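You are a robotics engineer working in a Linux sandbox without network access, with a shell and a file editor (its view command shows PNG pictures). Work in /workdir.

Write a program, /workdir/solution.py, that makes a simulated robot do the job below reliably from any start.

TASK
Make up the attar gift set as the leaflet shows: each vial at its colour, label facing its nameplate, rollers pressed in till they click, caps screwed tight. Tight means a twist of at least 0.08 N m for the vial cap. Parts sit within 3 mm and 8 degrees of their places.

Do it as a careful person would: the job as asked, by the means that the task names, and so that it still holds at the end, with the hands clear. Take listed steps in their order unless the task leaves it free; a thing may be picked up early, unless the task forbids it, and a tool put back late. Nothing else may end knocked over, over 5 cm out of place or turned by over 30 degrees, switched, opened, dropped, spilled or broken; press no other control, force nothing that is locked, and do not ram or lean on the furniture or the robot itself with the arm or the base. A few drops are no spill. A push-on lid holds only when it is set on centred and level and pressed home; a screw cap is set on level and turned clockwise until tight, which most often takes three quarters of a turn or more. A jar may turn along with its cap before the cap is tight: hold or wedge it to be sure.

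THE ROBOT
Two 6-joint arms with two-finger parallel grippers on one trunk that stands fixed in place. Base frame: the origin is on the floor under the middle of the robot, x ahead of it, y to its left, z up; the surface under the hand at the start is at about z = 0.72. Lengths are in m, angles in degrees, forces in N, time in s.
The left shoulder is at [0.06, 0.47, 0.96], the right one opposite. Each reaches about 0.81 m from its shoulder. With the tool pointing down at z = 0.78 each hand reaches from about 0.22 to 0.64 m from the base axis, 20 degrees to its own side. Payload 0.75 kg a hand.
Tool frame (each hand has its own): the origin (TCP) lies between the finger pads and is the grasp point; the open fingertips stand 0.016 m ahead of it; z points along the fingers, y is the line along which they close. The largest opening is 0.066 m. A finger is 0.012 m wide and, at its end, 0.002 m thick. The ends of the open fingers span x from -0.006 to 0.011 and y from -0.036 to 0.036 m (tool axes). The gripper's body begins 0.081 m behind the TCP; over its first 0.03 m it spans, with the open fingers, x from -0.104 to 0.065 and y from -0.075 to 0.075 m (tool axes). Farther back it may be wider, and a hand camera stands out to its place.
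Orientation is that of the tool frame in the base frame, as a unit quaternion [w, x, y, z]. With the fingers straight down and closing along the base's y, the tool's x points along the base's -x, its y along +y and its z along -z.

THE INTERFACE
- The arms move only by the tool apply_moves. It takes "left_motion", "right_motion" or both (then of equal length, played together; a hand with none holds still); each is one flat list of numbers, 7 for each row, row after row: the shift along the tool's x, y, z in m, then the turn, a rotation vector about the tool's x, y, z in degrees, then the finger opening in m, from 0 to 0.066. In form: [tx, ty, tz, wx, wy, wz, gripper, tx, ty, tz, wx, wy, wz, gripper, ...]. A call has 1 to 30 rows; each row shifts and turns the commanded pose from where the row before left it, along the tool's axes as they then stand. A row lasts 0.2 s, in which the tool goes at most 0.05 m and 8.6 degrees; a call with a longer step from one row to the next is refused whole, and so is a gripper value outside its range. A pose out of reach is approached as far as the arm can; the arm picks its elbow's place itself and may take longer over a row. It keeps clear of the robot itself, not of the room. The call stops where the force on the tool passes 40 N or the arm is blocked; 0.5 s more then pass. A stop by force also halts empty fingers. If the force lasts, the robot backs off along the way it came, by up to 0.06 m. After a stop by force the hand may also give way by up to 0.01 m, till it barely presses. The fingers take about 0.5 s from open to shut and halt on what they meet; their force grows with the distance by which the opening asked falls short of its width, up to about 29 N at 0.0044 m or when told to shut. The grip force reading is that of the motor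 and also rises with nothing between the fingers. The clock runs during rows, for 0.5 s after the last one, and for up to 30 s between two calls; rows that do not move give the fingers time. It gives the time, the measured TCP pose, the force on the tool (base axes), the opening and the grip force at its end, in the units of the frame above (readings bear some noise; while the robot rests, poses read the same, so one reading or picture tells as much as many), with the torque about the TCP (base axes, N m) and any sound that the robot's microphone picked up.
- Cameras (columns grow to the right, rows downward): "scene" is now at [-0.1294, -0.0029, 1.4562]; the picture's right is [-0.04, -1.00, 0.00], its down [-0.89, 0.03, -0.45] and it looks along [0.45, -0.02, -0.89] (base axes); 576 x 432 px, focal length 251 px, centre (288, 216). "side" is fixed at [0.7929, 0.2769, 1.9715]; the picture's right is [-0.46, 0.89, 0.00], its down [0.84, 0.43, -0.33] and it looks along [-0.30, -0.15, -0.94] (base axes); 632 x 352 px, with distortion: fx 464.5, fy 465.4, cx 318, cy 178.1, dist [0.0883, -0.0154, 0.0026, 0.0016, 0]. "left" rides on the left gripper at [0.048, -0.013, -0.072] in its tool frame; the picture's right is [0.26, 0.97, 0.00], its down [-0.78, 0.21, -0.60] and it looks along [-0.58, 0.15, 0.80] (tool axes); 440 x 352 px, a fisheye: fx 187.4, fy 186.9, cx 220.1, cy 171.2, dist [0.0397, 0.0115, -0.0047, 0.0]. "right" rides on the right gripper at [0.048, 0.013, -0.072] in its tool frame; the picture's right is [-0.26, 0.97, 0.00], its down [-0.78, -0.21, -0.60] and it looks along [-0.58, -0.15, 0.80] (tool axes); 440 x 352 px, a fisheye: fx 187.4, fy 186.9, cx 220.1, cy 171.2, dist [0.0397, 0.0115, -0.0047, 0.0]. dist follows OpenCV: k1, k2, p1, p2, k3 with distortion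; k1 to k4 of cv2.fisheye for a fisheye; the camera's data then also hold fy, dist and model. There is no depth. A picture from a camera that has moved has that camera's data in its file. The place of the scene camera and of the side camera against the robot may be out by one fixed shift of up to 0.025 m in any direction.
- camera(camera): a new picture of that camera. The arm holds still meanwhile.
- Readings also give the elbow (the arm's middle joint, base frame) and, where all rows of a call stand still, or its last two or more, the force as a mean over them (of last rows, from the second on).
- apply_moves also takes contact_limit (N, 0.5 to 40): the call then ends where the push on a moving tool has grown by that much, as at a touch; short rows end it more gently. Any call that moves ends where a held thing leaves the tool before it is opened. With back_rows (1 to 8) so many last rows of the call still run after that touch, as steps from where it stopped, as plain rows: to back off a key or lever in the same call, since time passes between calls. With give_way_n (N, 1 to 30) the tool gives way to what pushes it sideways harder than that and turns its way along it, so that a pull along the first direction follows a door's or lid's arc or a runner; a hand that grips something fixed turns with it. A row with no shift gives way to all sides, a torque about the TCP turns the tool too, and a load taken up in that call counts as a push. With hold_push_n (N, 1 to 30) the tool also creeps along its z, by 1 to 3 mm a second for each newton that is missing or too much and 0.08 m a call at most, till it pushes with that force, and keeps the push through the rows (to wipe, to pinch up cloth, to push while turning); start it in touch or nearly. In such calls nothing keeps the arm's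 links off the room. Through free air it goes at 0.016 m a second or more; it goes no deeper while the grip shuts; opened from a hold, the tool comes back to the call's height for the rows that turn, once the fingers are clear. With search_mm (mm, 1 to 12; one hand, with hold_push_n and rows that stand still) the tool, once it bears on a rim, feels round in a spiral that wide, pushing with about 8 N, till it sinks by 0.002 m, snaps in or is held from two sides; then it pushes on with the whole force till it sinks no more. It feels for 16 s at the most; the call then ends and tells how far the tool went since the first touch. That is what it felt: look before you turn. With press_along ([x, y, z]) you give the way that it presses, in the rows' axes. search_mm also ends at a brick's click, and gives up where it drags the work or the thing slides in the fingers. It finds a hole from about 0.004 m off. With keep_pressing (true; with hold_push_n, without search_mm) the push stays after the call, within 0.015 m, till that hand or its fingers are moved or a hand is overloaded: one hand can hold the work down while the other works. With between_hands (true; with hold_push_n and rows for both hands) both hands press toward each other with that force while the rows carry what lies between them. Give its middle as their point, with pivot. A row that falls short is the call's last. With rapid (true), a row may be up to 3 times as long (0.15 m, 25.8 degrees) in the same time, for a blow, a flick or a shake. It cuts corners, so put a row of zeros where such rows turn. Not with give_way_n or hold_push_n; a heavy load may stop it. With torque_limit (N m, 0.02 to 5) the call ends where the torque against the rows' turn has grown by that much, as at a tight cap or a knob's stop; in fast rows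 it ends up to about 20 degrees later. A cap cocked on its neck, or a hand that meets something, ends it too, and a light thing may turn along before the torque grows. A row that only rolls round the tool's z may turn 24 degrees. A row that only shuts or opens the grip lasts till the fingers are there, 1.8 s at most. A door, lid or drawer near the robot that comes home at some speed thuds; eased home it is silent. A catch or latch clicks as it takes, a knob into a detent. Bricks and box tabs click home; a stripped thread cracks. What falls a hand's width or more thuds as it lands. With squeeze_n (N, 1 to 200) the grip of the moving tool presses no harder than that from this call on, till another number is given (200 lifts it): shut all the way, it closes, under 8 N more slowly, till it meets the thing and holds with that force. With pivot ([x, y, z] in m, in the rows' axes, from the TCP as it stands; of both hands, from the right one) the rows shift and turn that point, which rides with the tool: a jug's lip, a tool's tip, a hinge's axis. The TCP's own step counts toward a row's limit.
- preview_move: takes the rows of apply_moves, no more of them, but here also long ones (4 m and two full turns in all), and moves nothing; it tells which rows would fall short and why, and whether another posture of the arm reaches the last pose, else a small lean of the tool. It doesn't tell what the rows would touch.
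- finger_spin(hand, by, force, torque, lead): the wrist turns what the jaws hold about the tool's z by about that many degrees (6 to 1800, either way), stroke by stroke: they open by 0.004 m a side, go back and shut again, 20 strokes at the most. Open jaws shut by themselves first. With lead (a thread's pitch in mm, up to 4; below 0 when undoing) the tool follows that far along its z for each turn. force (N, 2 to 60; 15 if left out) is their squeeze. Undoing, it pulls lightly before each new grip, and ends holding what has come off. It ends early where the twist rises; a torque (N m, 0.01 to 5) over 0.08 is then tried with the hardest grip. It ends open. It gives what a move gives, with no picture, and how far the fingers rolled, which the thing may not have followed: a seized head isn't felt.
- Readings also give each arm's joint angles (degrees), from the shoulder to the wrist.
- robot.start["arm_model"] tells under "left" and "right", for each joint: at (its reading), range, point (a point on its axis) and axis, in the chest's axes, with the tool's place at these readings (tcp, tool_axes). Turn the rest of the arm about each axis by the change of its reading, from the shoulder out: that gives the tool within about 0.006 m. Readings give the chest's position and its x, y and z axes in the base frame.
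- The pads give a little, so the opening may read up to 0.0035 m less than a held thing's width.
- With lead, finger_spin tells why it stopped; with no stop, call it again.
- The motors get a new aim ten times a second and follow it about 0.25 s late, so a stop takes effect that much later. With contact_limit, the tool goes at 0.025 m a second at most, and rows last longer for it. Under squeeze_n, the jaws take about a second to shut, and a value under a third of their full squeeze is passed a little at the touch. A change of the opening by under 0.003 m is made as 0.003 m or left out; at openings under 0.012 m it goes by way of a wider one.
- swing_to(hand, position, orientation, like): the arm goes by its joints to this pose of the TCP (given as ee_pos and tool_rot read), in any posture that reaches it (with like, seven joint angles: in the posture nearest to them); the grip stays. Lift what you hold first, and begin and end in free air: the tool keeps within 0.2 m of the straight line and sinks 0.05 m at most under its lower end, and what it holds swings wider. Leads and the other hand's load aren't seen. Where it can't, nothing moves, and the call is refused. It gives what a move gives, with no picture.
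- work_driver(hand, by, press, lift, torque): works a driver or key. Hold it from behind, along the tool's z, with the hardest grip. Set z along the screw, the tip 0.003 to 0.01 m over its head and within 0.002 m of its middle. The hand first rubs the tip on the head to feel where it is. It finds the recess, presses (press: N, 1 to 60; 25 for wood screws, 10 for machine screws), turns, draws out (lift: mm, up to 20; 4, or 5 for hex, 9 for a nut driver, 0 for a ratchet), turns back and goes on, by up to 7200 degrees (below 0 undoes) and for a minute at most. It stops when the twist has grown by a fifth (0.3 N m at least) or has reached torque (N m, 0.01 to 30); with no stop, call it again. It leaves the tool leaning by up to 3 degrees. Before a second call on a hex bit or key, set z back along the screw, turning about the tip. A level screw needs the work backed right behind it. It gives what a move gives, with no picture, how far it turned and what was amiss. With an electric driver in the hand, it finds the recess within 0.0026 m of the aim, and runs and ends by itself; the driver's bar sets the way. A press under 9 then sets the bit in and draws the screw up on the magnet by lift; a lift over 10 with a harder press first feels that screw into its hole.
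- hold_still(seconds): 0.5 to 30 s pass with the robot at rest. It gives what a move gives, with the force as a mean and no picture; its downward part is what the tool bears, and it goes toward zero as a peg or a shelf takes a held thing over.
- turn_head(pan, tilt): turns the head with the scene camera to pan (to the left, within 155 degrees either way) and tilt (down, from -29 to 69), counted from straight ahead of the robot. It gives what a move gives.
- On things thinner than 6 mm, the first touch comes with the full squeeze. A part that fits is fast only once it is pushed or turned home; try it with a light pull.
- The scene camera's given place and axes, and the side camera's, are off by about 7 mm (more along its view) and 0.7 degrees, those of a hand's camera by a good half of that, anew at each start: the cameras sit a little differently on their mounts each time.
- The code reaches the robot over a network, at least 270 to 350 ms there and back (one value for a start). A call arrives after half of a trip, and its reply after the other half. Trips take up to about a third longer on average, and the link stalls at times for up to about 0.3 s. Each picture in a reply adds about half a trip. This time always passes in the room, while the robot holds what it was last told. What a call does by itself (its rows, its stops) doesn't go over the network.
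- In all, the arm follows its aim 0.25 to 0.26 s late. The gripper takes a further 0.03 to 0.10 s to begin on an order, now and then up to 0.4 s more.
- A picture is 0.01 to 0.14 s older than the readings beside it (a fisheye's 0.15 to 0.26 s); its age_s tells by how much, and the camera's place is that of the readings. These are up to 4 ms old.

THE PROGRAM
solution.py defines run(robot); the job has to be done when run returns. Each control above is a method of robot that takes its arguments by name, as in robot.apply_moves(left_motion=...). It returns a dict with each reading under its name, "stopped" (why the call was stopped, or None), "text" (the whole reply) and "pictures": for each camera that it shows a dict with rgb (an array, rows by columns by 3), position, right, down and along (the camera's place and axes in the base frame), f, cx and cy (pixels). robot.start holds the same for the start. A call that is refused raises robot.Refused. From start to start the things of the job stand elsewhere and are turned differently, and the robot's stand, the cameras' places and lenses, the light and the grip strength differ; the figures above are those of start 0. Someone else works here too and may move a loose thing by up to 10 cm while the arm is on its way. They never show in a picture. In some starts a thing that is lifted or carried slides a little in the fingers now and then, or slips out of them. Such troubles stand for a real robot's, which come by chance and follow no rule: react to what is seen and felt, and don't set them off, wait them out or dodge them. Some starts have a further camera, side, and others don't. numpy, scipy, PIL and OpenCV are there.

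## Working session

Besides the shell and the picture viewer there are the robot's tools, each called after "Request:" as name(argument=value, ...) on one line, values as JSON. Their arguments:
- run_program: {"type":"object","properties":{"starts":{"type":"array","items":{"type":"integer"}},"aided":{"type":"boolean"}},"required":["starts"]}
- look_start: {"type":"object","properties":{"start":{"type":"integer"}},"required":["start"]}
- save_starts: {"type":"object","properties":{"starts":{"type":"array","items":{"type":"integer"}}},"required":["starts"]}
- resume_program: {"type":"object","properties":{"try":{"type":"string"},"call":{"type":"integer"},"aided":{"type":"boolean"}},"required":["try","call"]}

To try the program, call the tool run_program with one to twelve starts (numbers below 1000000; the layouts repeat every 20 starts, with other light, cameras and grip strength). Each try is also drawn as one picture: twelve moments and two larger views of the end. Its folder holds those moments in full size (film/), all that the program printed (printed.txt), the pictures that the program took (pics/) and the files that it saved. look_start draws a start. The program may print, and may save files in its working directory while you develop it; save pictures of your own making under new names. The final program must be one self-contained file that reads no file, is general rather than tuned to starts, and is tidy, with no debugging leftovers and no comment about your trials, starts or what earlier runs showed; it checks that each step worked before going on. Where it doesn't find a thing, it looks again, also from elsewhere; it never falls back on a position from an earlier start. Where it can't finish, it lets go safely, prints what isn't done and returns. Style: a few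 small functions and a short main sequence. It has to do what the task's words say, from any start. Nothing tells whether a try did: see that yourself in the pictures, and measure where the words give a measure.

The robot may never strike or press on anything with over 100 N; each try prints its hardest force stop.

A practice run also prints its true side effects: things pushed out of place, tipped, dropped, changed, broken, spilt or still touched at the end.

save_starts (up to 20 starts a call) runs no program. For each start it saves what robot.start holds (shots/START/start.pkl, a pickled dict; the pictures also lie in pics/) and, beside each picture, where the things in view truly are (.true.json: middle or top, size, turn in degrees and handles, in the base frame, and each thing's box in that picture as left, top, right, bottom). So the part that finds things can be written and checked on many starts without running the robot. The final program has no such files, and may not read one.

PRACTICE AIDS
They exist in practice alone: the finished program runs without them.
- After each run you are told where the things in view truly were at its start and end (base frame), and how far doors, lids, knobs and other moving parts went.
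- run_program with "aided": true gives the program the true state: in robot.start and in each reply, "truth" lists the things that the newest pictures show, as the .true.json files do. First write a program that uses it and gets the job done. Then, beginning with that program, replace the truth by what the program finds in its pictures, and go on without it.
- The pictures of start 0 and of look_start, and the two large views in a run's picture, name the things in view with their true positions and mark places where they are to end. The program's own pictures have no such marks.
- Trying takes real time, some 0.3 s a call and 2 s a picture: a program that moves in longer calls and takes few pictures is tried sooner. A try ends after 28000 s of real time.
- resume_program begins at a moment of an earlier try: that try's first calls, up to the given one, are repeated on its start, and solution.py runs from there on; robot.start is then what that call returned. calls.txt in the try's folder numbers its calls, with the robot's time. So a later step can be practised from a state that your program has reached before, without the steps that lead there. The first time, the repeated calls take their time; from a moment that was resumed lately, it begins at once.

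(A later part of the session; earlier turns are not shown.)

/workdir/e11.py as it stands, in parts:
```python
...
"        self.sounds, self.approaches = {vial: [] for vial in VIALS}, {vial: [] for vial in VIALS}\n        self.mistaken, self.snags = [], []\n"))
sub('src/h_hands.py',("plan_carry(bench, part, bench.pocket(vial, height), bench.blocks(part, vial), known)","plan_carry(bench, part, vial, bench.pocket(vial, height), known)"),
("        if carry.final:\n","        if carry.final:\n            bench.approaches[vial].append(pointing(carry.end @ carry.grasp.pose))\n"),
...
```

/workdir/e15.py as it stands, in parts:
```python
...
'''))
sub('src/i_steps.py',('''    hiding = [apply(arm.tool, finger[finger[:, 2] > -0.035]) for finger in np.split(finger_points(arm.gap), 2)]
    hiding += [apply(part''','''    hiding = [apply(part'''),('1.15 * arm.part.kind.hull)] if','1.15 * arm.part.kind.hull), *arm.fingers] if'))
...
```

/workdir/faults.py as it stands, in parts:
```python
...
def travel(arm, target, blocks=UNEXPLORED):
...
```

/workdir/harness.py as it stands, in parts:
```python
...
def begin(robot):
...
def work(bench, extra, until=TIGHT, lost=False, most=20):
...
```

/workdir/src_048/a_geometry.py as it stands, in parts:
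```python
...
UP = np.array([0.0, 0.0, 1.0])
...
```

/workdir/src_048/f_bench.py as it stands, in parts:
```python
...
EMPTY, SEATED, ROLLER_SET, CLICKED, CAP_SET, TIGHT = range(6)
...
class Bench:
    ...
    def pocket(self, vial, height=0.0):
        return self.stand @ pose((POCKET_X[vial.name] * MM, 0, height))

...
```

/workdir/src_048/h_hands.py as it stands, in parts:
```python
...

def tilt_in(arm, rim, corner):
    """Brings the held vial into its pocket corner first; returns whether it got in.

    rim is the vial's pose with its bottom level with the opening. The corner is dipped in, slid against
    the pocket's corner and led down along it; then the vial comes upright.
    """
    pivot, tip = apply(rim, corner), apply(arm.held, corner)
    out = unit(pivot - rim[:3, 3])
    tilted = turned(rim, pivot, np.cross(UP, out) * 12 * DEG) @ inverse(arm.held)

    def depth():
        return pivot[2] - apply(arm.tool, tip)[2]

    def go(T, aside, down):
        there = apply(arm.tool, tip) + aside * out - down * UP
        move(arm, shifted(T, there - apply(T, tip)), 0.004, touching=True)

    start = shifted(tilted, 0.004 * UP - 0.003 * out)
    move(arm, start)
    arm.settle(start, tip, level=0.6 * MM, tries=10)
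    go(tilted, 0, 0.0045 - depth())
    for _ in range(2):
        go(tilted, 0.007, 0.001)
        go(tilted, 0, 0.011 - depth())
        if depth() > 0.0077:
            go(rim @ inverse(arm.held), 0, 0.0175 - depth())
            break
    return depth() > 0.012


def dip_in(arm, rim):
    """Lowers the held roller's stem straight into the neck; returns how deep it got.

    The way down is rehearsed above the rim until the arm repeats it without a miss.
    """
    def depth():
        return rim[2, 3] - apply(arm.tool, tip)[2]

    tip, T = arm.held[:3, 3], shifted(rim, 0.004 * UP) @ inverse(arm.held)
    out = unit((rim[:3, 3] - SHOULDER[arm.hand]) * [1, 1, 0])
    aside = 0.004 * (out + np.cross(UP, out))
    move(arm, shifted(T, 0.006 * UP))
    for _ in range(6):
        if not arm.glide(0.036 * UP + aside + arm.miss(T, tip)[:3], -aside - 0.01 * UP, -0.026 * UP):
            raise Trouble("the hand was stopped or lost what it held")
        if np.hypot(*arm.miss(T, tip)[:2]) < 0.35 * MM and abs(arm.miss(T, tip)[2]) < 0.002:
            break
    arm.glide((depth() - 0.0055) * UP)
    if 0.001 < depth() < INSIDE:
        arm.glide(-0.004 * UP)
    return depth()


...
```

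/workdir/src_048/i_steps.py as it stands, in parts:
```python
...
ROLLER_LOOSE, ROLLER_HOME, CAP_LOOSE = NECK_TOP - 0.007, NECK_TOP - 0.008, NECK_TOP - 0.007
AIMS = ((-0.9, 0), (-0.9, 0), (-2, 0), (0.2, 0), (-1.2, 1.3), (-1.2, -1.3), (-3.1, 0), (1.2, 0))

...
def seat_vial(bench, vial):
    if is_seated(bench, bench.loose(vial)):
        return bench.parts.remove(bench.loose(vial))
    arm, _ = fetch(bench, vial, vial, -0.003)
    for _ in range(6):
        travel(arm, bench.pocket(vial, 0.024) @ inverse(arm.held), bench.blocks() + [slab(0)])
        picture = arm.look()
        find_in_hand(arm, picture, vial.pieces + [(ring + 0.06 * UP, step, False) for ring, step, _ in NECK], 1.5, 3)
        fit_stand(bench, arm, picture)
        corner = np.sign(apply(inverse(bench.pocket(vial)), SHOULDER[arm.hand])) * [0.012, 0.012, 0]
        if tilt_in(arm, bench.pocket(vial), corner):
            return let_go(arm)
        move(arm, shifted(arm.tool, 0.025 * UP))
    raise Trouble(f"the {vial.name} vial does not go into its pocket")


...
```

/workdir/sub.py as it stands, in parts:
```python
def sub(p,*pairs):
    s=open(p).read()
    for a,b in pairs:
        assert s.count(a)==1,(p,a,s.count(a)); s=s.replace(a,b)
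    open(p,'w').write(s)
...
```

```bash
cd /workdir && cat ctx.sh rep.sh; cat harness.py | head -120; ./ctx.sh 047_start64 "tilt_in" 0 0 | cut -c1-260 | head -30
```

```text
#!/bin/bash
# ctx.sh run pattern before after
grep -a -v "torque grew\|fit fit_stand" /workdir/runs/$1/out.txt | grep -a -m1 -B${3:-6} -A${4:-0} "$2" | sed 's/  */ /g' | cut -c1-175
#!/bin/bash
for d in /workdir/runs/$1_start*; do echo "== $(basename $d) $(grep -a "^END" $d/out.txt | cut -c1-130) | $(grep -a 'tilt_in\|dip_in\|slip_over' $d/out.txt | awk '{printf "%s%s ", substr($2,1,3), ($3=="OK"?"+":$3=="TOUCH"?".":"-")}')| turns $(grep -a 'turned n' $d/out.txt | awk '{printf "%s ", $3}')"; grep -a "TROUBLE\|Error\|SWEEP\|INJECT" $d/out.txt | cut -c1-150; done


# ---------------------------------------------------------------- development harness
import pickle, contextlib, traceback, time, sys
np.set_printoptions(precision=2, suppress=True, linewidth=200)
LOG = []
U6 = np.repeat([1e3, 57.296], 3)
class Spy:
    def __init__(s, robot):
        s._r = robot; s.start = robot.start; s.Refused = robot.Refused; s.n = 0; s.truth = {}
    def __getattr__(s, name):
        def call(**kw):
            r = getattr(s._r, name)(**kw); s.n += 1; s.last = r
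            extra = [l for l in r['text'].split('\n') if not l.startswith(('stops so far', 't:', 'left_', 'right_', 'chest', 'head', 'left joints', 'right joints'))]
            if name != 'camera' and (extra or r.get('stopped')) and 'torque grew' not in (r.get('stopped') or ''): print('  [%d]' % s.n, (r.get('stopped') or str(extra)).split(';')[0][:110])
            LOG.append(('call', s.n, name, kw, {k: v for k, v in r.items() if k != 'pictures'}))
            return r
        return call
_look = Arm.look
PICS = []; BENCH = []
def look(s, tag=''):
    import sys
    p = _look(s); p.tag = tag = tag or sys._getframe(1).f_code.co_name + '<' + sys._getframe(2).f_code.co_name
    shot = s.robot.last['pictures'][s.hand]
    PICS.append(dict(n=s.robot.n, tag=tag, hand=s.hand, shot=shot, pose=p.pose, tool=s.tool, readings=s.readings, gap=s.gap, truth=s.robot.last.get('truth'),
                     tools={a.hand: (a.tool, a.gap) for a in ARMS}, held=s.held, kind=s.part and s.part.kind.name,
                     stand=BENCH and BENCH[0].stand, stage=BENCH and list(BENCH[0].stage.values())))
    return p
Arm.look = look
ARMS = []
_init = Arm.__init__
def init(s, *a):
    _init(s, *a); ARMS.append(s)
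Arm.__init__ = init
def run(robot):
    with open('out.txt', 'w') as f, contextlib.redirect_stdout(f):
        try: main(Spy(robot))
        except Exception: traceback.print_exc(file=f)
    pickle.dump(dict(log=LOG, pics=PICS, cal={a.hand: (a.offset, a.mount, a.mount_error) for a in ARMS}), open('log.pkl', 'wb'))
    print(open("out.txt").read()[-40:])
def start_key(robot): return tuple(np.round(np.r_[robot.start['left_ee_pos'], robot.start['right_ee_pos']], 4))
def quat(T): return [float(v) for v in np.roll(Rotation.from_matrix(T[:3, :3]).as_quat(), 1)]
def truths(robot):
    seen = {}
    for t in list(robot.start.get('truth') or []) + [t for p in PICS for t in (p['truth'] or [])]:
        seen[t['name'], round(t['centre'][0], 2), round(t['centre'][1], 2)] = t
    return list(seen.values())
def calibrated(robot, arms):
    import os
    name = '/workdir/cal/%s.pkl' % '_'.join('%.4f' % v for v in start_key(robot))
    if os.path.exists(name):
        stand, cal, TT = pickle.load(open(name, 'rb'))
        for a in arms: a.offset, a.mount, a.mount_error = cal[a.hand]
        for a in arms[::-1]: park(a)
    else:
        stand = calibrate(arms); TT = truths(robot)
        pickle.dump((stand, {a.hand: (a.offset, a.mount, a.mount_error) for a in arms}, TT), open('cal_' + os.path.basename(name), 'wb'))
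    print('stand', to_vector(stand) * U6, 'calls', robot.n)
    for a in arms: print(a.offset / DEG, a.mount_error * U6)
    t = [t for t in TT if 'stand' in t['name']][0]
    return stand, TT, stand @ inverse(level_pose(*t['centre'][:2], t['yaw'] * DEG, STAND_TOP))
def st(arm,tag,target=None):
    r=arm.reply;h=arm.hand
    print(tag,'n',arm.robot.n,'t',r['t'],'p',arm.tool[:3,3]*1e3,'miss',None if target is None else arm.miss(target)*U6,'gap',arm.gap,'gf',r[h+'_finger_force'],'F',r[h+'_contact_force'],'M',r[h+'_wrist_torque'],'lag',(arm.command-arm.readings)/DEG,'sag',arm.sag/DEG)
def resync(arm): arm.command=arm.readings+arm.sag
def truth_now(arm,name,near=None,tag=''):
    arm.look(tag); c=[t for t in PICS[-1]['truth'] if name in t['name']]
    if near is not None: c.sort(key=lambda t:np.linalg.norm(np.array(t['centre'][:2])-near[:2]))
    print('   truth',tag,c[:1] and (c[0]['name'],c[0]['centre'],c[0]['yaw'],c[0]['tilt'],c[0]['foot_top_z']))
    return c[0] if c else None
def goto(arm,T,tag,**k):
    arm.line(T);n=arm.robot.n;ok=arm.settle(T,**k);st(arm,tag+' %s/%d'%(ok,arm.robot.n-n),T)
def layout_of(robot):
    for s in range(20):
        if start_key(robot)==tuple(np.round(np.r_[[(st:=pickle.load(open('/workdir/shots/%d/start.pkl'%s,'rb')))['left_ee_pos'],st['right_ee_pos']]].ravel(),4)): return s

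def ck_name(r): return 'ck_%s.pkl' % '_'.join('%.4f' % v for v in np.r_[r['t'], r['left_ee_pos'], r['right_ee_pos']])
BY_NAME = {k.name: k for k in VIALS + [ROLLER, CAP]}
def checkpoint(bench, extra, tag):
    robot = bench.arms[0].robot; robot.hold_still(seconds=0.5)
    extra = dict(extra, n=robot.n + extra.get('n0', 0))
    pk = lambda p: (p.kind.name, p.pose, p.score)
    d = {k: v for k, v in vars(bench).items() if k not in ('arms', 'parts', 'stage', 'mistaken', 'tries', 'sounds', 'approaches', 'turns')}
    pickle.dump((d, [{k: v for k, v in vars(a).items() if k not in ('robot', 'reply', 'part', 'sounds')} for a in bench.arms], [pk(p) for p in bench.parts],
                 {v.name: b for v, b in bench.stage.items()}, extra), open(ck_name(robot.last), 'wb'))
    print('CHECKPOINT', tag, 'call', robot.n + extra.get('n0', 0), 't', robot.last['t'])
def restore(bench):
    import os
    import glob
    r = bench.arms[0].robot.start; key = lambda n: np.array([float(v) for v in n.split('ck_')[1][:-4].split('_')])
    if r['t'] < 1: return None
    gap, name = min((np.linalg.norm((key(n) - key(ck_name(r))) * [1e-4, 1, 1, 1, 1, 1, 1]), n) for n in glob.glob('/workdir/cal/ck_*'))
    print('restore', gap, name, r['t'])
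    d, arms, parts, built, extra = pickle.load(open(name, 'rb')); un = lambda p: Part(BY_NAME[p[0]], *p[1:])
    vars(bench).update(d); bench.parts = [un(p) for p in parts]; bench.stage = {BY_NAME[k]: (b if isinstance(b, int) else (0, 1, 3, 4)[len(b)]) for k, b in built.items()}
    for a, v in zip(bench.arms, arms): vars(a).update(v)
    return extra
def truth_of(name, near):
    c = [t for t in (PICS[-1]['truth'] or []) if name in t['name'] and (name != 'roller' or 'plug' in t['name'])]
    c.sort(key=lambda t: np.linalg.norm(np.array(t['centre']) - near))
    return c[0] if c else None
def compare(tag, name, T, length):
    mid = apply(T, (0, 0, length / 2)); t = truth_of(name, mid)
    print('   %s %s n%d est %s tilt %.0f yaw %.0f' % (tag, name, PICS[-1]['n'], mid * 1e3, np.arccos(np.clip(T[2, 2], -1, 1)) / DEG, heading(T[:, 0] if T[2, 2] > .7 else T[:, 2]) / DEG),
          t and 'true-est %s tilt %s yaw %s' % ((np.array(t['centre']) - mid) * 1e3, t['tilt'], t['yaw']))
def spy(name, after):
    f = globals()[name]
    def g(*a, **k):
        r = f(*a, **k); after(r, *a, **k); return r
    globals()[name] = g
def show_carry(c, *a):
    if c: g = c.grasp.pose; print('PLAN', a[1].kind.name if len(a) > 1 else 'stand', c.arm.hand, 'final' if c.final else 'stage', 'pitch %.0f cost %.1f' % (np.arccos(np.clip(-g[2, 2], -1, 1)) / DEG, c.cost), 'ends' if abs(g[2, 1]) > .5 else '', c.start[:3, 3], c.end[:3, 3], 'cam z %.2f %.2f' % ((c.start @ g)[2, 0], (c.end @ g)[2, 0]))
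spy('plan_sweep', lambda r, b, p: print('SWEEP', p.kind.name, p.middle, 'shift', r[0] * 1e3, r[1].hand, 'z', r[2][:3, 2]))
spy('plan_carry', show_carry); spy('plan_stand', show_carry)
spy('find_in_hand', lambda r, arm, *a: compare('held', arm.part.kind.name, arm.tool @ arm.held, arm.part.kind.length))
FITS = []
spy('fit_outline', lambda r, pics, pieces, *a, **k: FITS.append(r) if pieces[0] is STAND[0] else None)
_fs = fit_stand
def fit_stand(bench, *a):
    FITS.clear(); was = bench.stand
 tilt_in rose OK
```

```bash
cd /workdir && sed -n 120,200p harness.py | cut -c1-260; for s in 64 60; do echo == $s; grep -a -v "torque grew" runs/047_start$s/out.txt | grep -a -n "PLAN\|tilt_in\|held" | sed 's/  */ /g' | cut -c1-170 | head -34; done
```

```text
    FITS.clear(); was = bench.stand
    try: _fs(bench, *a)
    finally:
        f = max(FITS, key=lambda f: f.count * f.score - 0.5 * apart(f.pose[:, 3], was[:, 3]) / MM)
        compare('fit(%.2f %d moved %.1f)' % (f.score, f.count, apart(f.pose[:, 3], was[:, 3]) * 1e3), 'stand', bench.stand, -.024)
_letgo = let_go
def let_go(arm):
    part, T = arm.part, arm.part and arm.tool @ arm.held; _letgo(arm)
    if part and part.kind is not STAND_KIND: arm.look('released'); compare('released', part.kind.name, T, part.kind.length)
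_fr = fit_resting
def fit_resting(*a, **k):
    import sys
    r = _fr(*a, **k)
    if sys._getframe(1).f_code.co_name == 'pick_up': print('   again %.2f' % r.score, (r.pose - a[3] @ a[2])[:3, 3] * 1e3)
    return r
_insp = Bench.inspect
def inspect(s, part, *a):
    n = len(PICS); r = _insp(s, part, *a); compare('inspected(%d, %s)' % (len(PICS) - n, r), part.kind.name, part.pose, part.kind.length); return r
Bench.inspect = inspect
def begin(robot):
    bench = Bench(robot); BENCH.append(bench); extra = restore(bench)
    if extra is not None: extra['n0'] = extra.get('n', 0)
    if extra is None:
        bench.stand, TT, fix = calibrated(robot, bench.arms); extra = dict(fix=fix)
        bench.survey(); print('survey', ['%s %.2f %s' % (p.kind.name, p.score, p.middle[:2]) for p in bench.parts], bench.front)
        checkpoint(bench, extra, 'survey')
    return bench, extra


spy('find_on_axis', lambda r, pic, pieces, T, *a: print('   axis n%d' % PICS[-1]['n'], {id(NECK): 'neck', id(ROLLER_TOP): 'roller', id(CAP_TOP): 'cap'}[id(pieces)], 'score %.2f' % r[1], (r[0] - T)[:2, 3] * 1e3))
AIM = []
_move = move
def move(arm, T, stride=0.012, touching=False):
    _move(arm, T, stride, touching)
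    if AIM and touching:
        rim, edge = AIM[0]; d = (apply(arm.tool @ arm.held, edge) - apply(rim, edge)) * 1e3; out = unit(rim[:3, :3] @ edge) if edge.any() else rim[:3, 0]
        print('      n%d edge out %.1f side %.1f z %.1f' % (arm.robot.n, d @ out, d @ np.cross(UP, out), d[2]), 'Fz', arm.reply[arm.hand + '_contact_force'][2])
def aimed(name):
    f = globals()[name]
    def g(arm, rim, *a):
        AIM[:] = [(rim, a[0] if a else np.zeros(3))]
        try: r = f(arm, rim, *a); print('   ', name, arm.part.kind.name, 'OK' if r else 'MISSED'); return r
        finally: AIM.clear()
    globals()[name] = g
aimed('tilt_in'); aimed('slip_over')
_dip = dip_in
def dip_in(arm, rim):
    n = arm.robot.n; d = _dip(arm, rim); e = (arm.tool @ arm.held - rim)[:2, 3] * 1e3; a = unit(arm.tool[:3, 2] * [1, 1, 0])[:2]
    print('    dip_in roller', 'TOUCH' if sys._getframe(1).f_locals['count'] == 0 else 'OK' if d > .0028 else 'MISSED', 'n%d calls %d depth %.1f ahead %.1f left %.1f' % (arm.robot.n, arm.robot.n - n, d * 1e3, e @ a, e @ [-a[1], a[0]]), 'Fz', arm.reply[arm.hand
    return d
def show_turn(r, bench, arm, *a):
    c, v, s = (truth_of(n, arm.tool[:3, 3]) or {} for n in ('vial cap', 'attar vial', 'stand'))
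    print('   turned n%d %.0f' % (arm.robot.n, r / DEG), 'before: cap', c.get('centre'), c.get('yaw'), c.get('tilt'), 'vial', v.get('centre'), v.get('yaw'), 'stand', s.get('centre'), s.get('yaw'), 'tool', arm.tool[:3, 3] * 1e3)
spy('turn_cap', show_turn)
def work(bench, extra, until=TIGHT, lost=False, most=20):
    troubles = 0
    while min(bench.stage.values()) < until and troubles < most:
        try:
            if lost: free_hands(bench); look_around(bench); print('survey', ['%s %.2f %s' % (p.kind.name, p.score, p.middle[:2]) for p in bench.parts])
            if lost or not any(bench.stage.values()): place_stand(bench)
            lost = False; next_step(bench)
            checkpoint(bench, extra, ''.join(map(str, bench.stage.values())))
        except Trouble as e:
            print('TROUBLE n%d' % (bench.arms[0].robot.n + extra.get('n0', 0)), e); troubles += 1; lost = True
    free_hands(bench)
    try:
        look_at_stand(bench, bench.arms[0]); TT = PICS[-1]['truth']; S = [t for t in TT if 'stand' in t['name']][0]
        near = [t for t in TT if np.linalg.norm(np.array(t['centre'][:2]) - S['centre'][:2]) < .07]
        verdict = 'yaws %s z %s' % ([int(wrap(t['yaw'] - S['yaw'], 360)) for t in near if 'attar vial' in t['name']], sorted(int(round(t['centre'][2] * 1e3)) for t in near if t is not S))
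    except Exception as e: verdict = repr(e)
    for arm in bench.arms: park(arm)
    print('END', list(bench.stage.values()), 'troubles', troubles, verdict)
== 64
4:PLAN stand left final pitch 0 cost 1.0 [0.42 0.08 0.74] [ 0.34 -0. 0.74] cam z 0.00 0.00
11:PLAN stand right final pitch 8 cost 0.8 [ 0.42 -0.02 0.74] [ 0.34 -0.02 0.74] cam z -0.14 -0.14
16:PLAN rose right final pitch 0 cost 0.0 [ 0.5 -0.15 0.72] [ 0.36 -0.07 0.74] cam z -0.00 0.00
18: held rose n150 est [360.87 -70.51 798.64] tilt 1 yaw 107 true-est [-4.87 -3.49 2.36] tilt 1 yaw 106.0
24: tilt_in rose OK
28:PLAN jasmine right final pitch 0 cost 0.0 [ 0.53 -0.22 0.72] [ 0.34 -0.02 0.74] cam z -0.00 0.00
30: held jasmine n186 est [342.95 -17.14 797.19] tilt 1 yaw 108 true-est [-3.95 -3.86 0.81] tilt 1 yaw 109.0
38: tilt_in jasmine OK
42:PLAN khus right final pitch 0 cost 0.1 [ 0.43 -0.2 0.72] [0.32 0.03 0.74] cam z -0.00 0.00
44: held khus n219 est [322.81 27.18 795.69] tilt 2 yaw 106 true-est [-2.81 -6.18 -0.69] tilt 1 yaw 105.0
51: tilt_in khus MISSED
52: held khus n229 est [316.16 21.97 800.27] tilt 0 yaw 109 true-est [-3.16 -4.97 0.73] tilt 2 yaw 108.0
59: tilt_in khus MISSED
60: held khus n247 est [319.36 22.84 801.19] tilt 3 yaw 108 true-est [-3.36 -3.84 0.81] tilt 3 yaw 107.0
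67: tilt_in khus MISSED
68: held khus n260 est [320.39 27.17 802.88] tilt 1 yaw 107 true-est [-3.39 -3.17 0.12] tilt 1 yaw 107.0
75: tilt_in khus MISSED
76: held khus n270 est [318. 29.74 802.56] tilt 1 yaw 108 true-est [-4. -3.74 1.44] tilt 0 yaw 107.0
83: tilt_in khus MISSED
84: held khus n289 est [322.65 32.64 801.72] tilt 0 yaw 107 true-est [-3.65 -3.64 1.28] tilt 1 yaw 106.0
90: tilt_in khus OK
94:PLAN roller left final pitch 65 cost 2.3 [0.58 0.25 0.73] [ 0.35 -0.08 0.78] cam z -0.42 0.91
96: held roller n326 est [378.47 -28.97 814.53] tilt 2 yaw -116 true-est [-4.47 -6.03 -1.53] tilt 1 yaw 64.0
100: held roller n337 est [378.71 -33.06 824.03] tilt 1 yaw -116 true-est [-4.71 -4.94 -0.03] tilt 2 yaw 64.0
111:PLAN roller left stage pitch 90 cost 9.3 ends [0.62 0.2 0.73] [0.46 0.12 0.73] cam z -0.50 0.00
115:PLAN roller left final pitch 55 cost 0.4 [0.46 0.12 0.73] [ 0.33 -0.03 0.78] cam z -0.57 0.82
117: held roller n414 est [359.95 3.73 820.23] tilt 1 yaw -131 true-est [-2.95 -4.73 1.77] tilt 1 yaw -29.0
121: held roller n425 est [367.59 5.92 819.52] tilt 1 yaw -131 true-est [-3.59 -4.92 0.48] tilt 1 yaw -28.0
132:PLAN roller left stage pitch 90 cost 8.9 ends [0.27 0.16 0.73] [0.32 0.12 0.73] cam z 0.26 0.00
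136:PLAN roller left final pitch 55 cost 0.5 [0.32 0.12 0.73] [0.32 0.02 0.78] cam z -0.57 0.82
138: held roller n497 est [351.79 50.33 823.27] tilt 0 yaw -146 true-est [-2.79 -5.33 -0.27] tilt 3 yaw 42.0
142: held roller n507 est [355.74 49.67 820.64] tilt 0 yaw -145 true-est [-2.74 -5.67 0.36] tilt 2 yaw 43.0
153:PLAN cap left final pitch 45 cost 2.9 [0.29 0.19 0.73] [ 0.35 -0.08 0.78] cam z -0.71 0.71
155: held cap n553 est [375.19 -29.63 819.63] tilt 1 yaw -116 true-est [-4.19 -5.37 0.37] tilt 1 yaw 64.0
== 60
4:PLAN stand right final pitch 24 cost 2.3 [0.48 0. 0.74] [ 0.34 -0.05 0.74] cam z -0.41 -0.41
9:PLAN rose right final pitch 0 cost 0.0 [ 0.53 -0.17 0.72] [ 0.4 -0.04 0.74] cam z -0.00 0.00
11: held rose n120 est [398.25 -43.29 798.89] tilt 1 yaw -179 true-est [-0.25 -0.71 0.11] tilt 0 yaw -179.0
17: tilt_in rose OK
21:PLAN jasmine right final pitch 20 cost 0.5 [ 0.57 -0.13 0.72] [ 0.34 -0.04 0.74] cam z -0.34 -0.34
23: held jasmine n161 est [343.83 -46.25 798.21] tilt 5 yaw -179 true-est [ 0.17 0.25 -4.21] tilt 3 yaw -178.0
30: tilt_in jasmine MISSED
31: held jasmine n176 est [338.62 -45.79 799.18] tilt 6 yaw -179 true-est [-0.62 -0.21 -4.18] tilt 16 yaw -177.0
37: tilt_in jasmine MISSED
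38: held jasmine n190 est [340.45 -46.19 798.08] tilt 4 yaw -179 true-est [ 0.55 0.19 -4.08] tilt 6 yaw -178.0
46: tilt_in jasmine MISSED
47: held jasmine n203 est [334.5 -46.32 796.65] tilt 3 yaw -179 true-est [-0.5 -0.68 -2.65] tilt 6 yaw -178.0
54: tilt_in jasmine MISSED
55: held jasmine n216 est [333.86 -42.82 797.14] tilt 1 yaw -178 true-est [ 1.14 -0.18 -2.14] tilt 9 yaw -177.0
62: tilt_in jasmine MISSED
68:PLAN stand right final pitch 0 cost 1.0 [ 0.33 -0.05 0.74] [ 0.34 -0.03 0.74] cam z -0.00 -0.00
73:PLAN khus right final pitch 0 cost 0.0 [ 0.29 -0.12 0.72] [ 0.28 -0.04 0.74] cam z -0.00 -0.00
75: held khus n302 est [282.92 -38.59 795.97] tilt 1 yaw -174 true-est [ 0.08 -0.41 0.03] tilt 1 yaw -174.0
81: tilt_in khus OK
85:PLAN jasmine right final pitch 0 cost 0.0 [ 0.38 -0.11 0.72] [ 0.34 -0.03 0.74] cam z 0.00 0.00
87: held jasmine n343 est [337.61 -33.35 797.42] tilt 1 yaw -174 true-est [ 0.39 0.35 -0.42] tilt 1 yaw -173.0
93: tilt_in jasmine OK
97:PLAN roller left final pitch 55 cost 0.6 [0.42 0.21 0.73] [ 0.39 -0.03 0.78] cam z -0.57 0.82
99: held roller n376 est [408.78 15.59 817.91] tilt 2 yaw -114 true-est [1.22 1.41 0.09] tilt 1 yaw 55.0
103: held roller n388 est [409.51 11.02 824.94] tilt 0 yaw -113 true-est [0.49 1.98 0.06] tilt 1 yaw 55.0
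114:PLAN roller left final pitch 65 cost 1.1 [0.3 0.25 0.73] [ 0.33 -0.04 0.78] cam z -0.42 0.91
116: held roller n435 est [342.77 22.41 819.22] tilt 1 yaw -99 true-est [ 1.23 1.59 -0.22] tilt 1 yaw 81.0
120: held roller n445 est [343.17 20.9 825.4 ] tilt 1 yaw -98 true-est [0.83 3.1 0.6 ] tilt 2 yaw 81.0
131:PLAN roller left final pitch 55 cost 2.8 [0.48 0.33 0.73] [ 0.28 -0.04 0.78] cam z -0.57 0.82
133: held roller n495 est [282.8 5.43 816.49] tilt 3 yaw -99 true-est [1.2 1.57 0.51] tilt 1 yaw 92.0
137: held roller n507 est [286.94 3.98 825.04] tilt 1 yaw -98 true-est [0.06 2.02 0.96] tilt 2 yaw 92.0
148:PLAN cap left stage pitch 60 cost 4.8 [0.43 0.42 0.73] [0.38 0.05 0.73] cam z 0.50 0.50
152:PLAN cap left final pitch 60 cost 0.7 [0.36 0.06 0.73] [ 0.39 -0.03 0.78] cam z -0.50 0.87
160:PLAN cap left final pitch 45 cost 0.5 [0.39 0.05 0.73] [ 0.33 -0.04 0.78] cam z -0.71 0.71
```

```bash
cd /workdir && grep -a -v "torque grew" runs/047_start64/out.txt | sed -n '42,92p' | sed 's/  */ /g' | cut -c1-130; echo; grep -a -v "torque grew" runs/047_start60/out.txt | sed -n '19,66p' | sed 's/  */ /g' | cut -c1-130
```

```text
PLAN khus right final pitch 0 cost 0.1 [ 0.43 -0.2 0.72] [0.32 0.03 0.74] cam z -0.00 0.00
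 again 0.85 [-0.17 -1.24 -0.43]
 held khus n219 est [322.81 27.18 795.69] tilt 2 yaw 106 true-est [-2.81 -6.18 -0.69] tilt 1 yaw 105.0
 fit(0.69 126 moved 5.4) stand n219 est [333.31 -30.78 732. ] tilt 0 yaw 108 true-est [-5.31 -3.22 0. ] tilt 0 yaw 107.0
 n222 edge out -4.4 side 1.4 z -0.0 Fz 5.1
 n223 edge out 1.4 side 3.0 z -0.2 Fz -1.9
 n224 edge out -2.9 side 4.2 z -0.0 Fz 8.7
 n225 edge out 3.8 side 4.5 z -0.2 Fz -2.7
 n226 edge out -1.0 side 5.7 z 0.0 Fz 11.0
 tilt_in khus MISSED
 held khus n229 est [316.16 21.97 800.27] tilt 0 yaw 109 true-est [-3.16 -4.97 0.73] tilt 2 yaw 108.0
 fit(0.78 155 moved 1.7) stand n229 est [334.26 -29.36 732. ] tilt 0 yaw 108 true-est [-5.26 -3.64 0. ] tilt 0 yaw 107.0
 n240 edge out -2.9 side 0.1 z -0.3 Fz 1.6
 n241 edge out 4.7 side 1.1 z -0.7 Fz -2.3
 n242 edge out -0.1 side 0.9 z -0.4 Fz 8.7
 n243 edge out 7.8 side 1.5 z -0.7 Fz -4.0
 n244 edge out 4.7 side 0.7 z -0.6 Fz 9.4
 tilt_in khus MISSED
 held khus n247 est [319.36 22.84 801.19] tilt 3 yaw 108 true-est [-3.36 -3.84 0.81] tilt 3 yaw 107.0
 fit(0.73 148 moved 3.8) stand n247 est [335.71 -25.83 732. ] tilt 0 yaw 108 true-est [-4.71 -4.17 0. ] tilt 0 yaw 107.0
 n253 edge out -3.0 side 1.7 z -0.2 Fz 1.4
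 n254 edge out 5.2 side 3.1 z 0.2 Fz -3.4
 n255 edge out 2.5 side 3.8 z -1.1 Fz 11.9
 n256 edge out 11.5 side 3.6 z -1.4 Fz -4.9
 n257 edge out 8.5 side 3.6 z -1.3 Fz 8.8
 tilt_in khus MISSED
 held khus n260 est [320.39 27.17 802.88] tilt 1 yaw 107 true-est [-3.39 -3.17 0.12] tilt 1 yaw 107.0
 fit(0.77 142 moved 1.8) stand n260 est [336.05 -24.08 732. ] tilt 0 yaw 107 true-est [-5.05 -3.92 0. ] tilt 0 yaw 106.0
 n263 edge out -3.9 side -1.2 z 0.6 Fz 2.5
 n264 edge out 5.0 side -1.1 z -1.3 Fz -4.1
 n265 edge out 2.1 side -1.2 z -1.1 Fz 9.7
 n266 edge out 10.2 side -1.4 z -1.3 Fz -4.8
 n267 edge out 6.8 side -1.9 z -1.0 Fz 9.9
 tilt_in khus MISSED
 held khus n270 est [318. 29.74 802.56] tilt 1 yaw 108 true-est [-4. -3.74 1.44] tilt 0 yaw 107.0
 fit(0.81 147 moved 2.8) stand n270 est [337.18 -21.52 732. ] tilt 0 yaw 107 true-est [-4.18 -4.48 0. ] tilt 0 yaw 106.0
 n282 edge out -3.9 side 0.7 z -0.5 Fz 1.4
 n283 edge out 3.6 side 0.1 z 0.1 Fz -3.5
 n284 edge out 1.1 side -0.1 z -4.8 Fz 2.5
 n285 edge out 8.7 side -0.4 z -4.3 Fz -4.0
 n286 edge out 7.8 side -0.4 z -6.7 Fz 3.5
 tilt_in khus MISSED
 held khus n289 est [322.65 32.64 801.72] tilt 0 yaw 107 true-est [-3.65 -3.64 1.28] tilt 1 yaw 106.0
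 fit(0.79 122 moved 9.7) stand n289 est [334.39 -30.81 732. ] tilt 0 yaw 109 true-est [-5.39 -3.19 0. ] tilt 0 yaw 108.0
 n295 edge out -5.5 side 0.4 z -1.6 Fz 1.5
 n296 edge out -0.2 side -0.3 z -3.1 Fz -4.1
 n297 edge out -0.8 side -0.4 z -10.4 Fz 1.1
 n298 edge out -1.8 side -0.4 z -16.0 Fz 0.5
 tilt_in khus OK
 released khus n302 est [316.3 23.75 758.12] tilt 0 yaw 109 true-est [-4.3 -5.75 -0.12] tilt 0 yaw 108.0
CHECKPOINT 111 call 303 t 593.2

CHECKPOINT 100 call 134 t 278.0
 inspected(6, True) jasmine n147 est [ 568.13 -125.03 750.13] tilt 0 yaw 30 true-est [-1.13 0.03 -0.13] tilt 0 yaw 30.0
PLAN jasmine right final pitch 20 cost 0.5 [ 0.57 -0.13 0.72] [ 0.34 -0.04 0.74] cam z -0.34 -0.34
 again 0.78 [-0.88 1.1 -0.43]
 held jasmine n161 est [343.83 -46.25 798.21] tilt 5 yaw -179 true-est [ 0.17 0.25 -4.21] tilt 3 yaw -178.0
 fit(0.90 209 moved 3.1) stand n161 est [340.47 -46.45 732. ] tilt 0 yaw -179 true-est [0.53 0.45 0. ] tilt 0 yaw -178.0
 n169 edge out -3.5 side -0.3 z 2.1 Fz 10.8
 n170 edge out 1.4 side -0.1 z 4.4 Fz -3.6
 n171 edge out -4.8 side 0.3 z 0.9 Fz 17.2
 n172 edge out -0.1 side 0.7 z 0.7 Fz 1.2
 n173 edge out -3.9 side 0.4 z 0.2 Fz 14.6
 tilt_in jasmine MISSED
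 held jasmine n176 est [338.62 -45.79 799.18] tilt 6 yaw -179 true-est [-0.62 -0.21 -4.18] tilt 16 yaw -177.0
 fit(0.93 238 moved 1.4) stand n176 est [339.08 -46.58 732. ] tilt 0 yaw -179 true-est [-0.08 -0.42 0. ] tilt 0 yaw -179.0
 n184 edge out -5.3 side 0.6 z -0.2 Fz 7.1
 n185 edge out 2.0 side 1.4 z -1.6 Fz -5.0
 n186 edge out 1.6 side -0.3 z -9.3 Fz 7.2
 n187 edge out -1.5 side -2.2 z -10.4 Fz 9.8
 tilt_in jasmine MISSED
 held jasmine n190 est [340.45 -46.19 798.08] tilt 4 yaw -179 true-est [ 0.55 0.19 -4.08] tilt 6 yaw -178.0
 fit(0.91 194 moved 4.1) stand n190 est [335.39 -44.77 732. ] tilt 0 yaw -178 true-est [-0.39 -0.23 0. ] tilt 0 yaw -178.0
 n195 edge out -5.4 side 0.1 z -0.9 Fz 7.4
 n196 edge out -0.0 side 0.5 z -0.9 Fz -2.9
 n197 edge out -5.7 side 0.1 z -2.0 Fz 12.4
 n198 edge out 0.8 side 1.5 z -2.3 Fz -4.1
 n199 edge out 0.2 side 0.8 z -9.6 Fz 2.1
 n200 edge out -2.5 side -1.2 z -11.1 Fz 9.1
 tilt_in jasmine MISSED
 held jasmine n203 est [334.5 -46.32 796.65] tilt 3 yaw -179 true-est [-0.5 -0.68 -2.65] tilt 6 yaw -178.0
 fit(0.94 234 moved 3.0) stand n203 est [334.96 -41.85 732. ] tilt 0 yaw -178 true-est [-0.96 -1.15 0. ] tilt 0 yaw -178.0
 n209 edge out -4.7 side -0.1 z -1.4 Fz 5.2
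 n210 edge out -0.5 side -0.4 z -0.2 Fz -3.1
 n211 edge out -2.9 side -0.8 z -2.2 Fz 11.8
 n212 edge out 4.0 side -0.7 z -0.4 Fz -3.9
 n213 edge out 0.9 side -1.6 z -2.1 Fz 13.1
 tilt_in jasmine MISSED
 held jasmine n216 est [333.86 -42.82 797.14] tilt 1 yaw -178 true-est [ 1.14 -0.18 -2.14] tilt 9 yaw -177.0
 fit(0.91 215 moved 8.0) stand n216 est [327.28 -44. 732. ] tilt 0 yaw -178 true-est [0.72 0. 0. ] tilt 0 yaw -178.0
 n223 edge out -2.8 side -0.3 z 0.5 Fz 12.3
 n224 edge out 2.7 side -1.1 z 1.0 Fz -2.8
 n225 edge out -1.1 side -1.7 z -0.2 Fz 17.7
 n226 edge out 4.5 side -2.4 z 0.3 Fz -3.6
 n227 edge out -0.9 side -1.8 z -1.5 Fz 18.0
 tilt_in jasmine MISSED
TROUBLE n230 the jasmine has shifted in the fingers
Setback: the jasmine has shifted in the fingers.
 released jasmine n239 est [ 391.39 -118.41 752.92] tilt 0 yaw 150 true-est [-10.39 4.41 -2.92] tilt 0 yaw 153.0
 fit(0.86 330 moved 2.3) stand n244 est [326.66 -45.01 732. ] tilt 0 yaw -177 true-est [0.34 1.01 0. ] tilt 0 yaw -178.0
```

```bash
cd /workdir && cat exp_real.py exp_full.py keep.py | cut -c1-200; for r in 043 044 046 047; do for d in runs/${r}_start*; do [ -e $d/out.txt ] && grep -a 'tilt_in' $d/out.txt | awk '{printf "%s", ($3=="OK"?"+":"-")}'; echo -n " "; done; echo; done; df -h /workdir | tail -1
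```

```text
_binit = Bench.__init__
def binit(s, robot): _binit(s, robot); BENCH.append(s)
Bench.__init__ = binit
_mus = make_up_set
COUNT = [0]
def make_up_set(bench):
    try: _mus(bench)
    except Exception as e:
        COUNT[0] += 1; print('TROUBLE n%d' % bench.arms[0].robot.n, e)
        if not isinstance(e, Trouble): traceback.print_exc(file=sys.stdout)
        raise
spy('next_step', lambda r, bench: checkpoint(bench, {}, ''.join(map(str, bench.stage.values()))))
spy('look_around', lambda r, bench: print('survey', ['%s %.2f %s' % (p.kind.name, p.score, p.middle[:2]) for p in bench.parts]))
_cal = calibrate
def calibrate(arms):
    stand = _cal(arms); robot = arms[0].robot
    pickle.dump((stand, {a.hand: (a.offset, a.mount, a.mount_error) for a in arms}, truths(robot)), open('cal_%s.pkl' % '_'.join('%.4f' % v for v in start_key(robot)), 'wb'))
    print('calibrated n%d' % robot.n, [(a.offset / DEG, a.mount_error * U6) for a in arms]); return stand
def main(robot):
    real_run(robot); bench = BENCH[0]
    try:
        look_at_stand(bench, bench.arms[0]); TT = PICS[-1]['truth']; S = [t for t in TT if 'stand' in t['name']][0]
        near = [t for t in TT if np.linalg.norm(np.array(t['centre'][:2]) - S['centre'][:2]) < .07]
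        verdict = 'yaws %s z %s' % ([int(wrap(t['yaw'] - S['yaw'], 360)) for t in near if 'attar vial' in t['name']], sorted(int(round(t['centre'][2] * 1e3)) for t in near if t is not S))
    except Exception as e: verdict = repr(e)
    for arm in bench.arms: park(arm)
    print('END', list(bench.stage.values()), 'troubles', COUNT[0], verdict)
    print(list(bench.stage.values()), 'troubles', COUNT[0])
def main(robot):
    bench, extra = begin(robot)
    if not bench.built[VIALS[0]]:
        attempt(bench, place_stand)
        for vial in VIALS: attempt(bench, seat_vial, vial)
        checkpoint(bench, extra, 'vials')
    for vial in VIALS:
        attempt(bench, set_roller, vial); press_roller(bench, vial)
    checkpoint(bench, extra, 'rollers')
    for vial in VIALS: attempt(bench, set_cap, vial)
    checkpoint(bench, extra, 'caps')
real_run = run
 
 
+++ +++ +++ +++ +++ +++ +++ +-++ +++ ++-+ 
+-----++ +++ +++ +++ ++-----+ +++ +++ +++ +++ +++ 
/dev/vda        252G  5.9G   76G   8% /
```

```bash
cd /workdir && python - <<'E'
from sub import *
sub('src/h_hands.py',
 ('def tilt_in(arm, rim, corner):','def tilt_in(arm, rim, corner, inset):'),
 ('''The corner is dipped in, slid against
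    the pocket's corner and led down along it; then the vial comes upright.''','''The corner is dipped in at the inset,
    slid against the pocket's corner and led down along it; then the vial comes upright.'''),
 ('0.004 * UP - 0.003 * out)','0.004 * UP - inset * out)'),
 ('''    for _ in range(2):
        go(tilted, 0.007, 0.001)''','''    for slide in (inset + 0.004, 0.007):
        go(tilted, slide, 0.001)'''))
sub('src/i_steps.py',
 ('''    for _ in range(6):
        travel(arm, bench.pocket(vial, 0.024)''','''    for inset in INSETS:
        travel(arm, bench.pocket(vial, 0.024)'''),
 ('tilt_in(arm, bench.pocket(vial), corner)','tilt_in(arm, bench.pocket(vial), corner, inset)'),
 ('AIMS = (','INSETS = (0.003, 0.006, 0.0045)\nAIMS = ('))
E
cat > exp.py <<'E'
INSETS = (0.006, 0.003, 0.0045)
def main(robot):
    bench, extra = begin(robot)
    work(bench, extra, until=SEATED)
E
./build.sh harness.py faults.py exp.py; head -30 faults.py | cut -c1-160
```

```text
FAULT = dict(p=0.0, left=0, kinds=('rose', 'jasmine', 'khus', 'roller', 'cap'))
RNG = []
_travel = travel
def travel(arm, target, blocks=UNEXPLORED):
    if not RNG: RNG.append(np.random.default_rng(int(abs(sum(start_key(arm.robot))) * 1e4) + FAULT.get('seed', 0)))
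    if arm.part and arm.part.kind.name in FAULT['kinds'] and FAULT['left'] and sys._getframe(1).f_code.co_name != 'set_down' and RNG[0].random() < FAULT['p']:
        FAULT['left'] -= 1; share = RNG[0].choice([0, .3, .6, .8, 1.0]); name = arm.part.kind.name
        if share: _travel(arm, shifted(forward(arm.hand, arm.joints + share * (arm.solve(target) - arm.joints)), 0.01 * UP), blocks)
        p = arm.tool[:3, 3]; arm.grip(arm.gap + .008); arm.robot.hold_still(seconds=1.5); arm.grip(0); arm.look('dropped'); t = truth_of(name, p)
        print('INJECT n%d' % arm.robot.n, name, 'share', share, 'from', p, 'to', t and (t['centre'], t['tilt']), 'in stand', t and apply(inverse(BENCH[0].stand)
        raise Trouble('dropped on purpose')
    _travel(arm, target, blocks)
```

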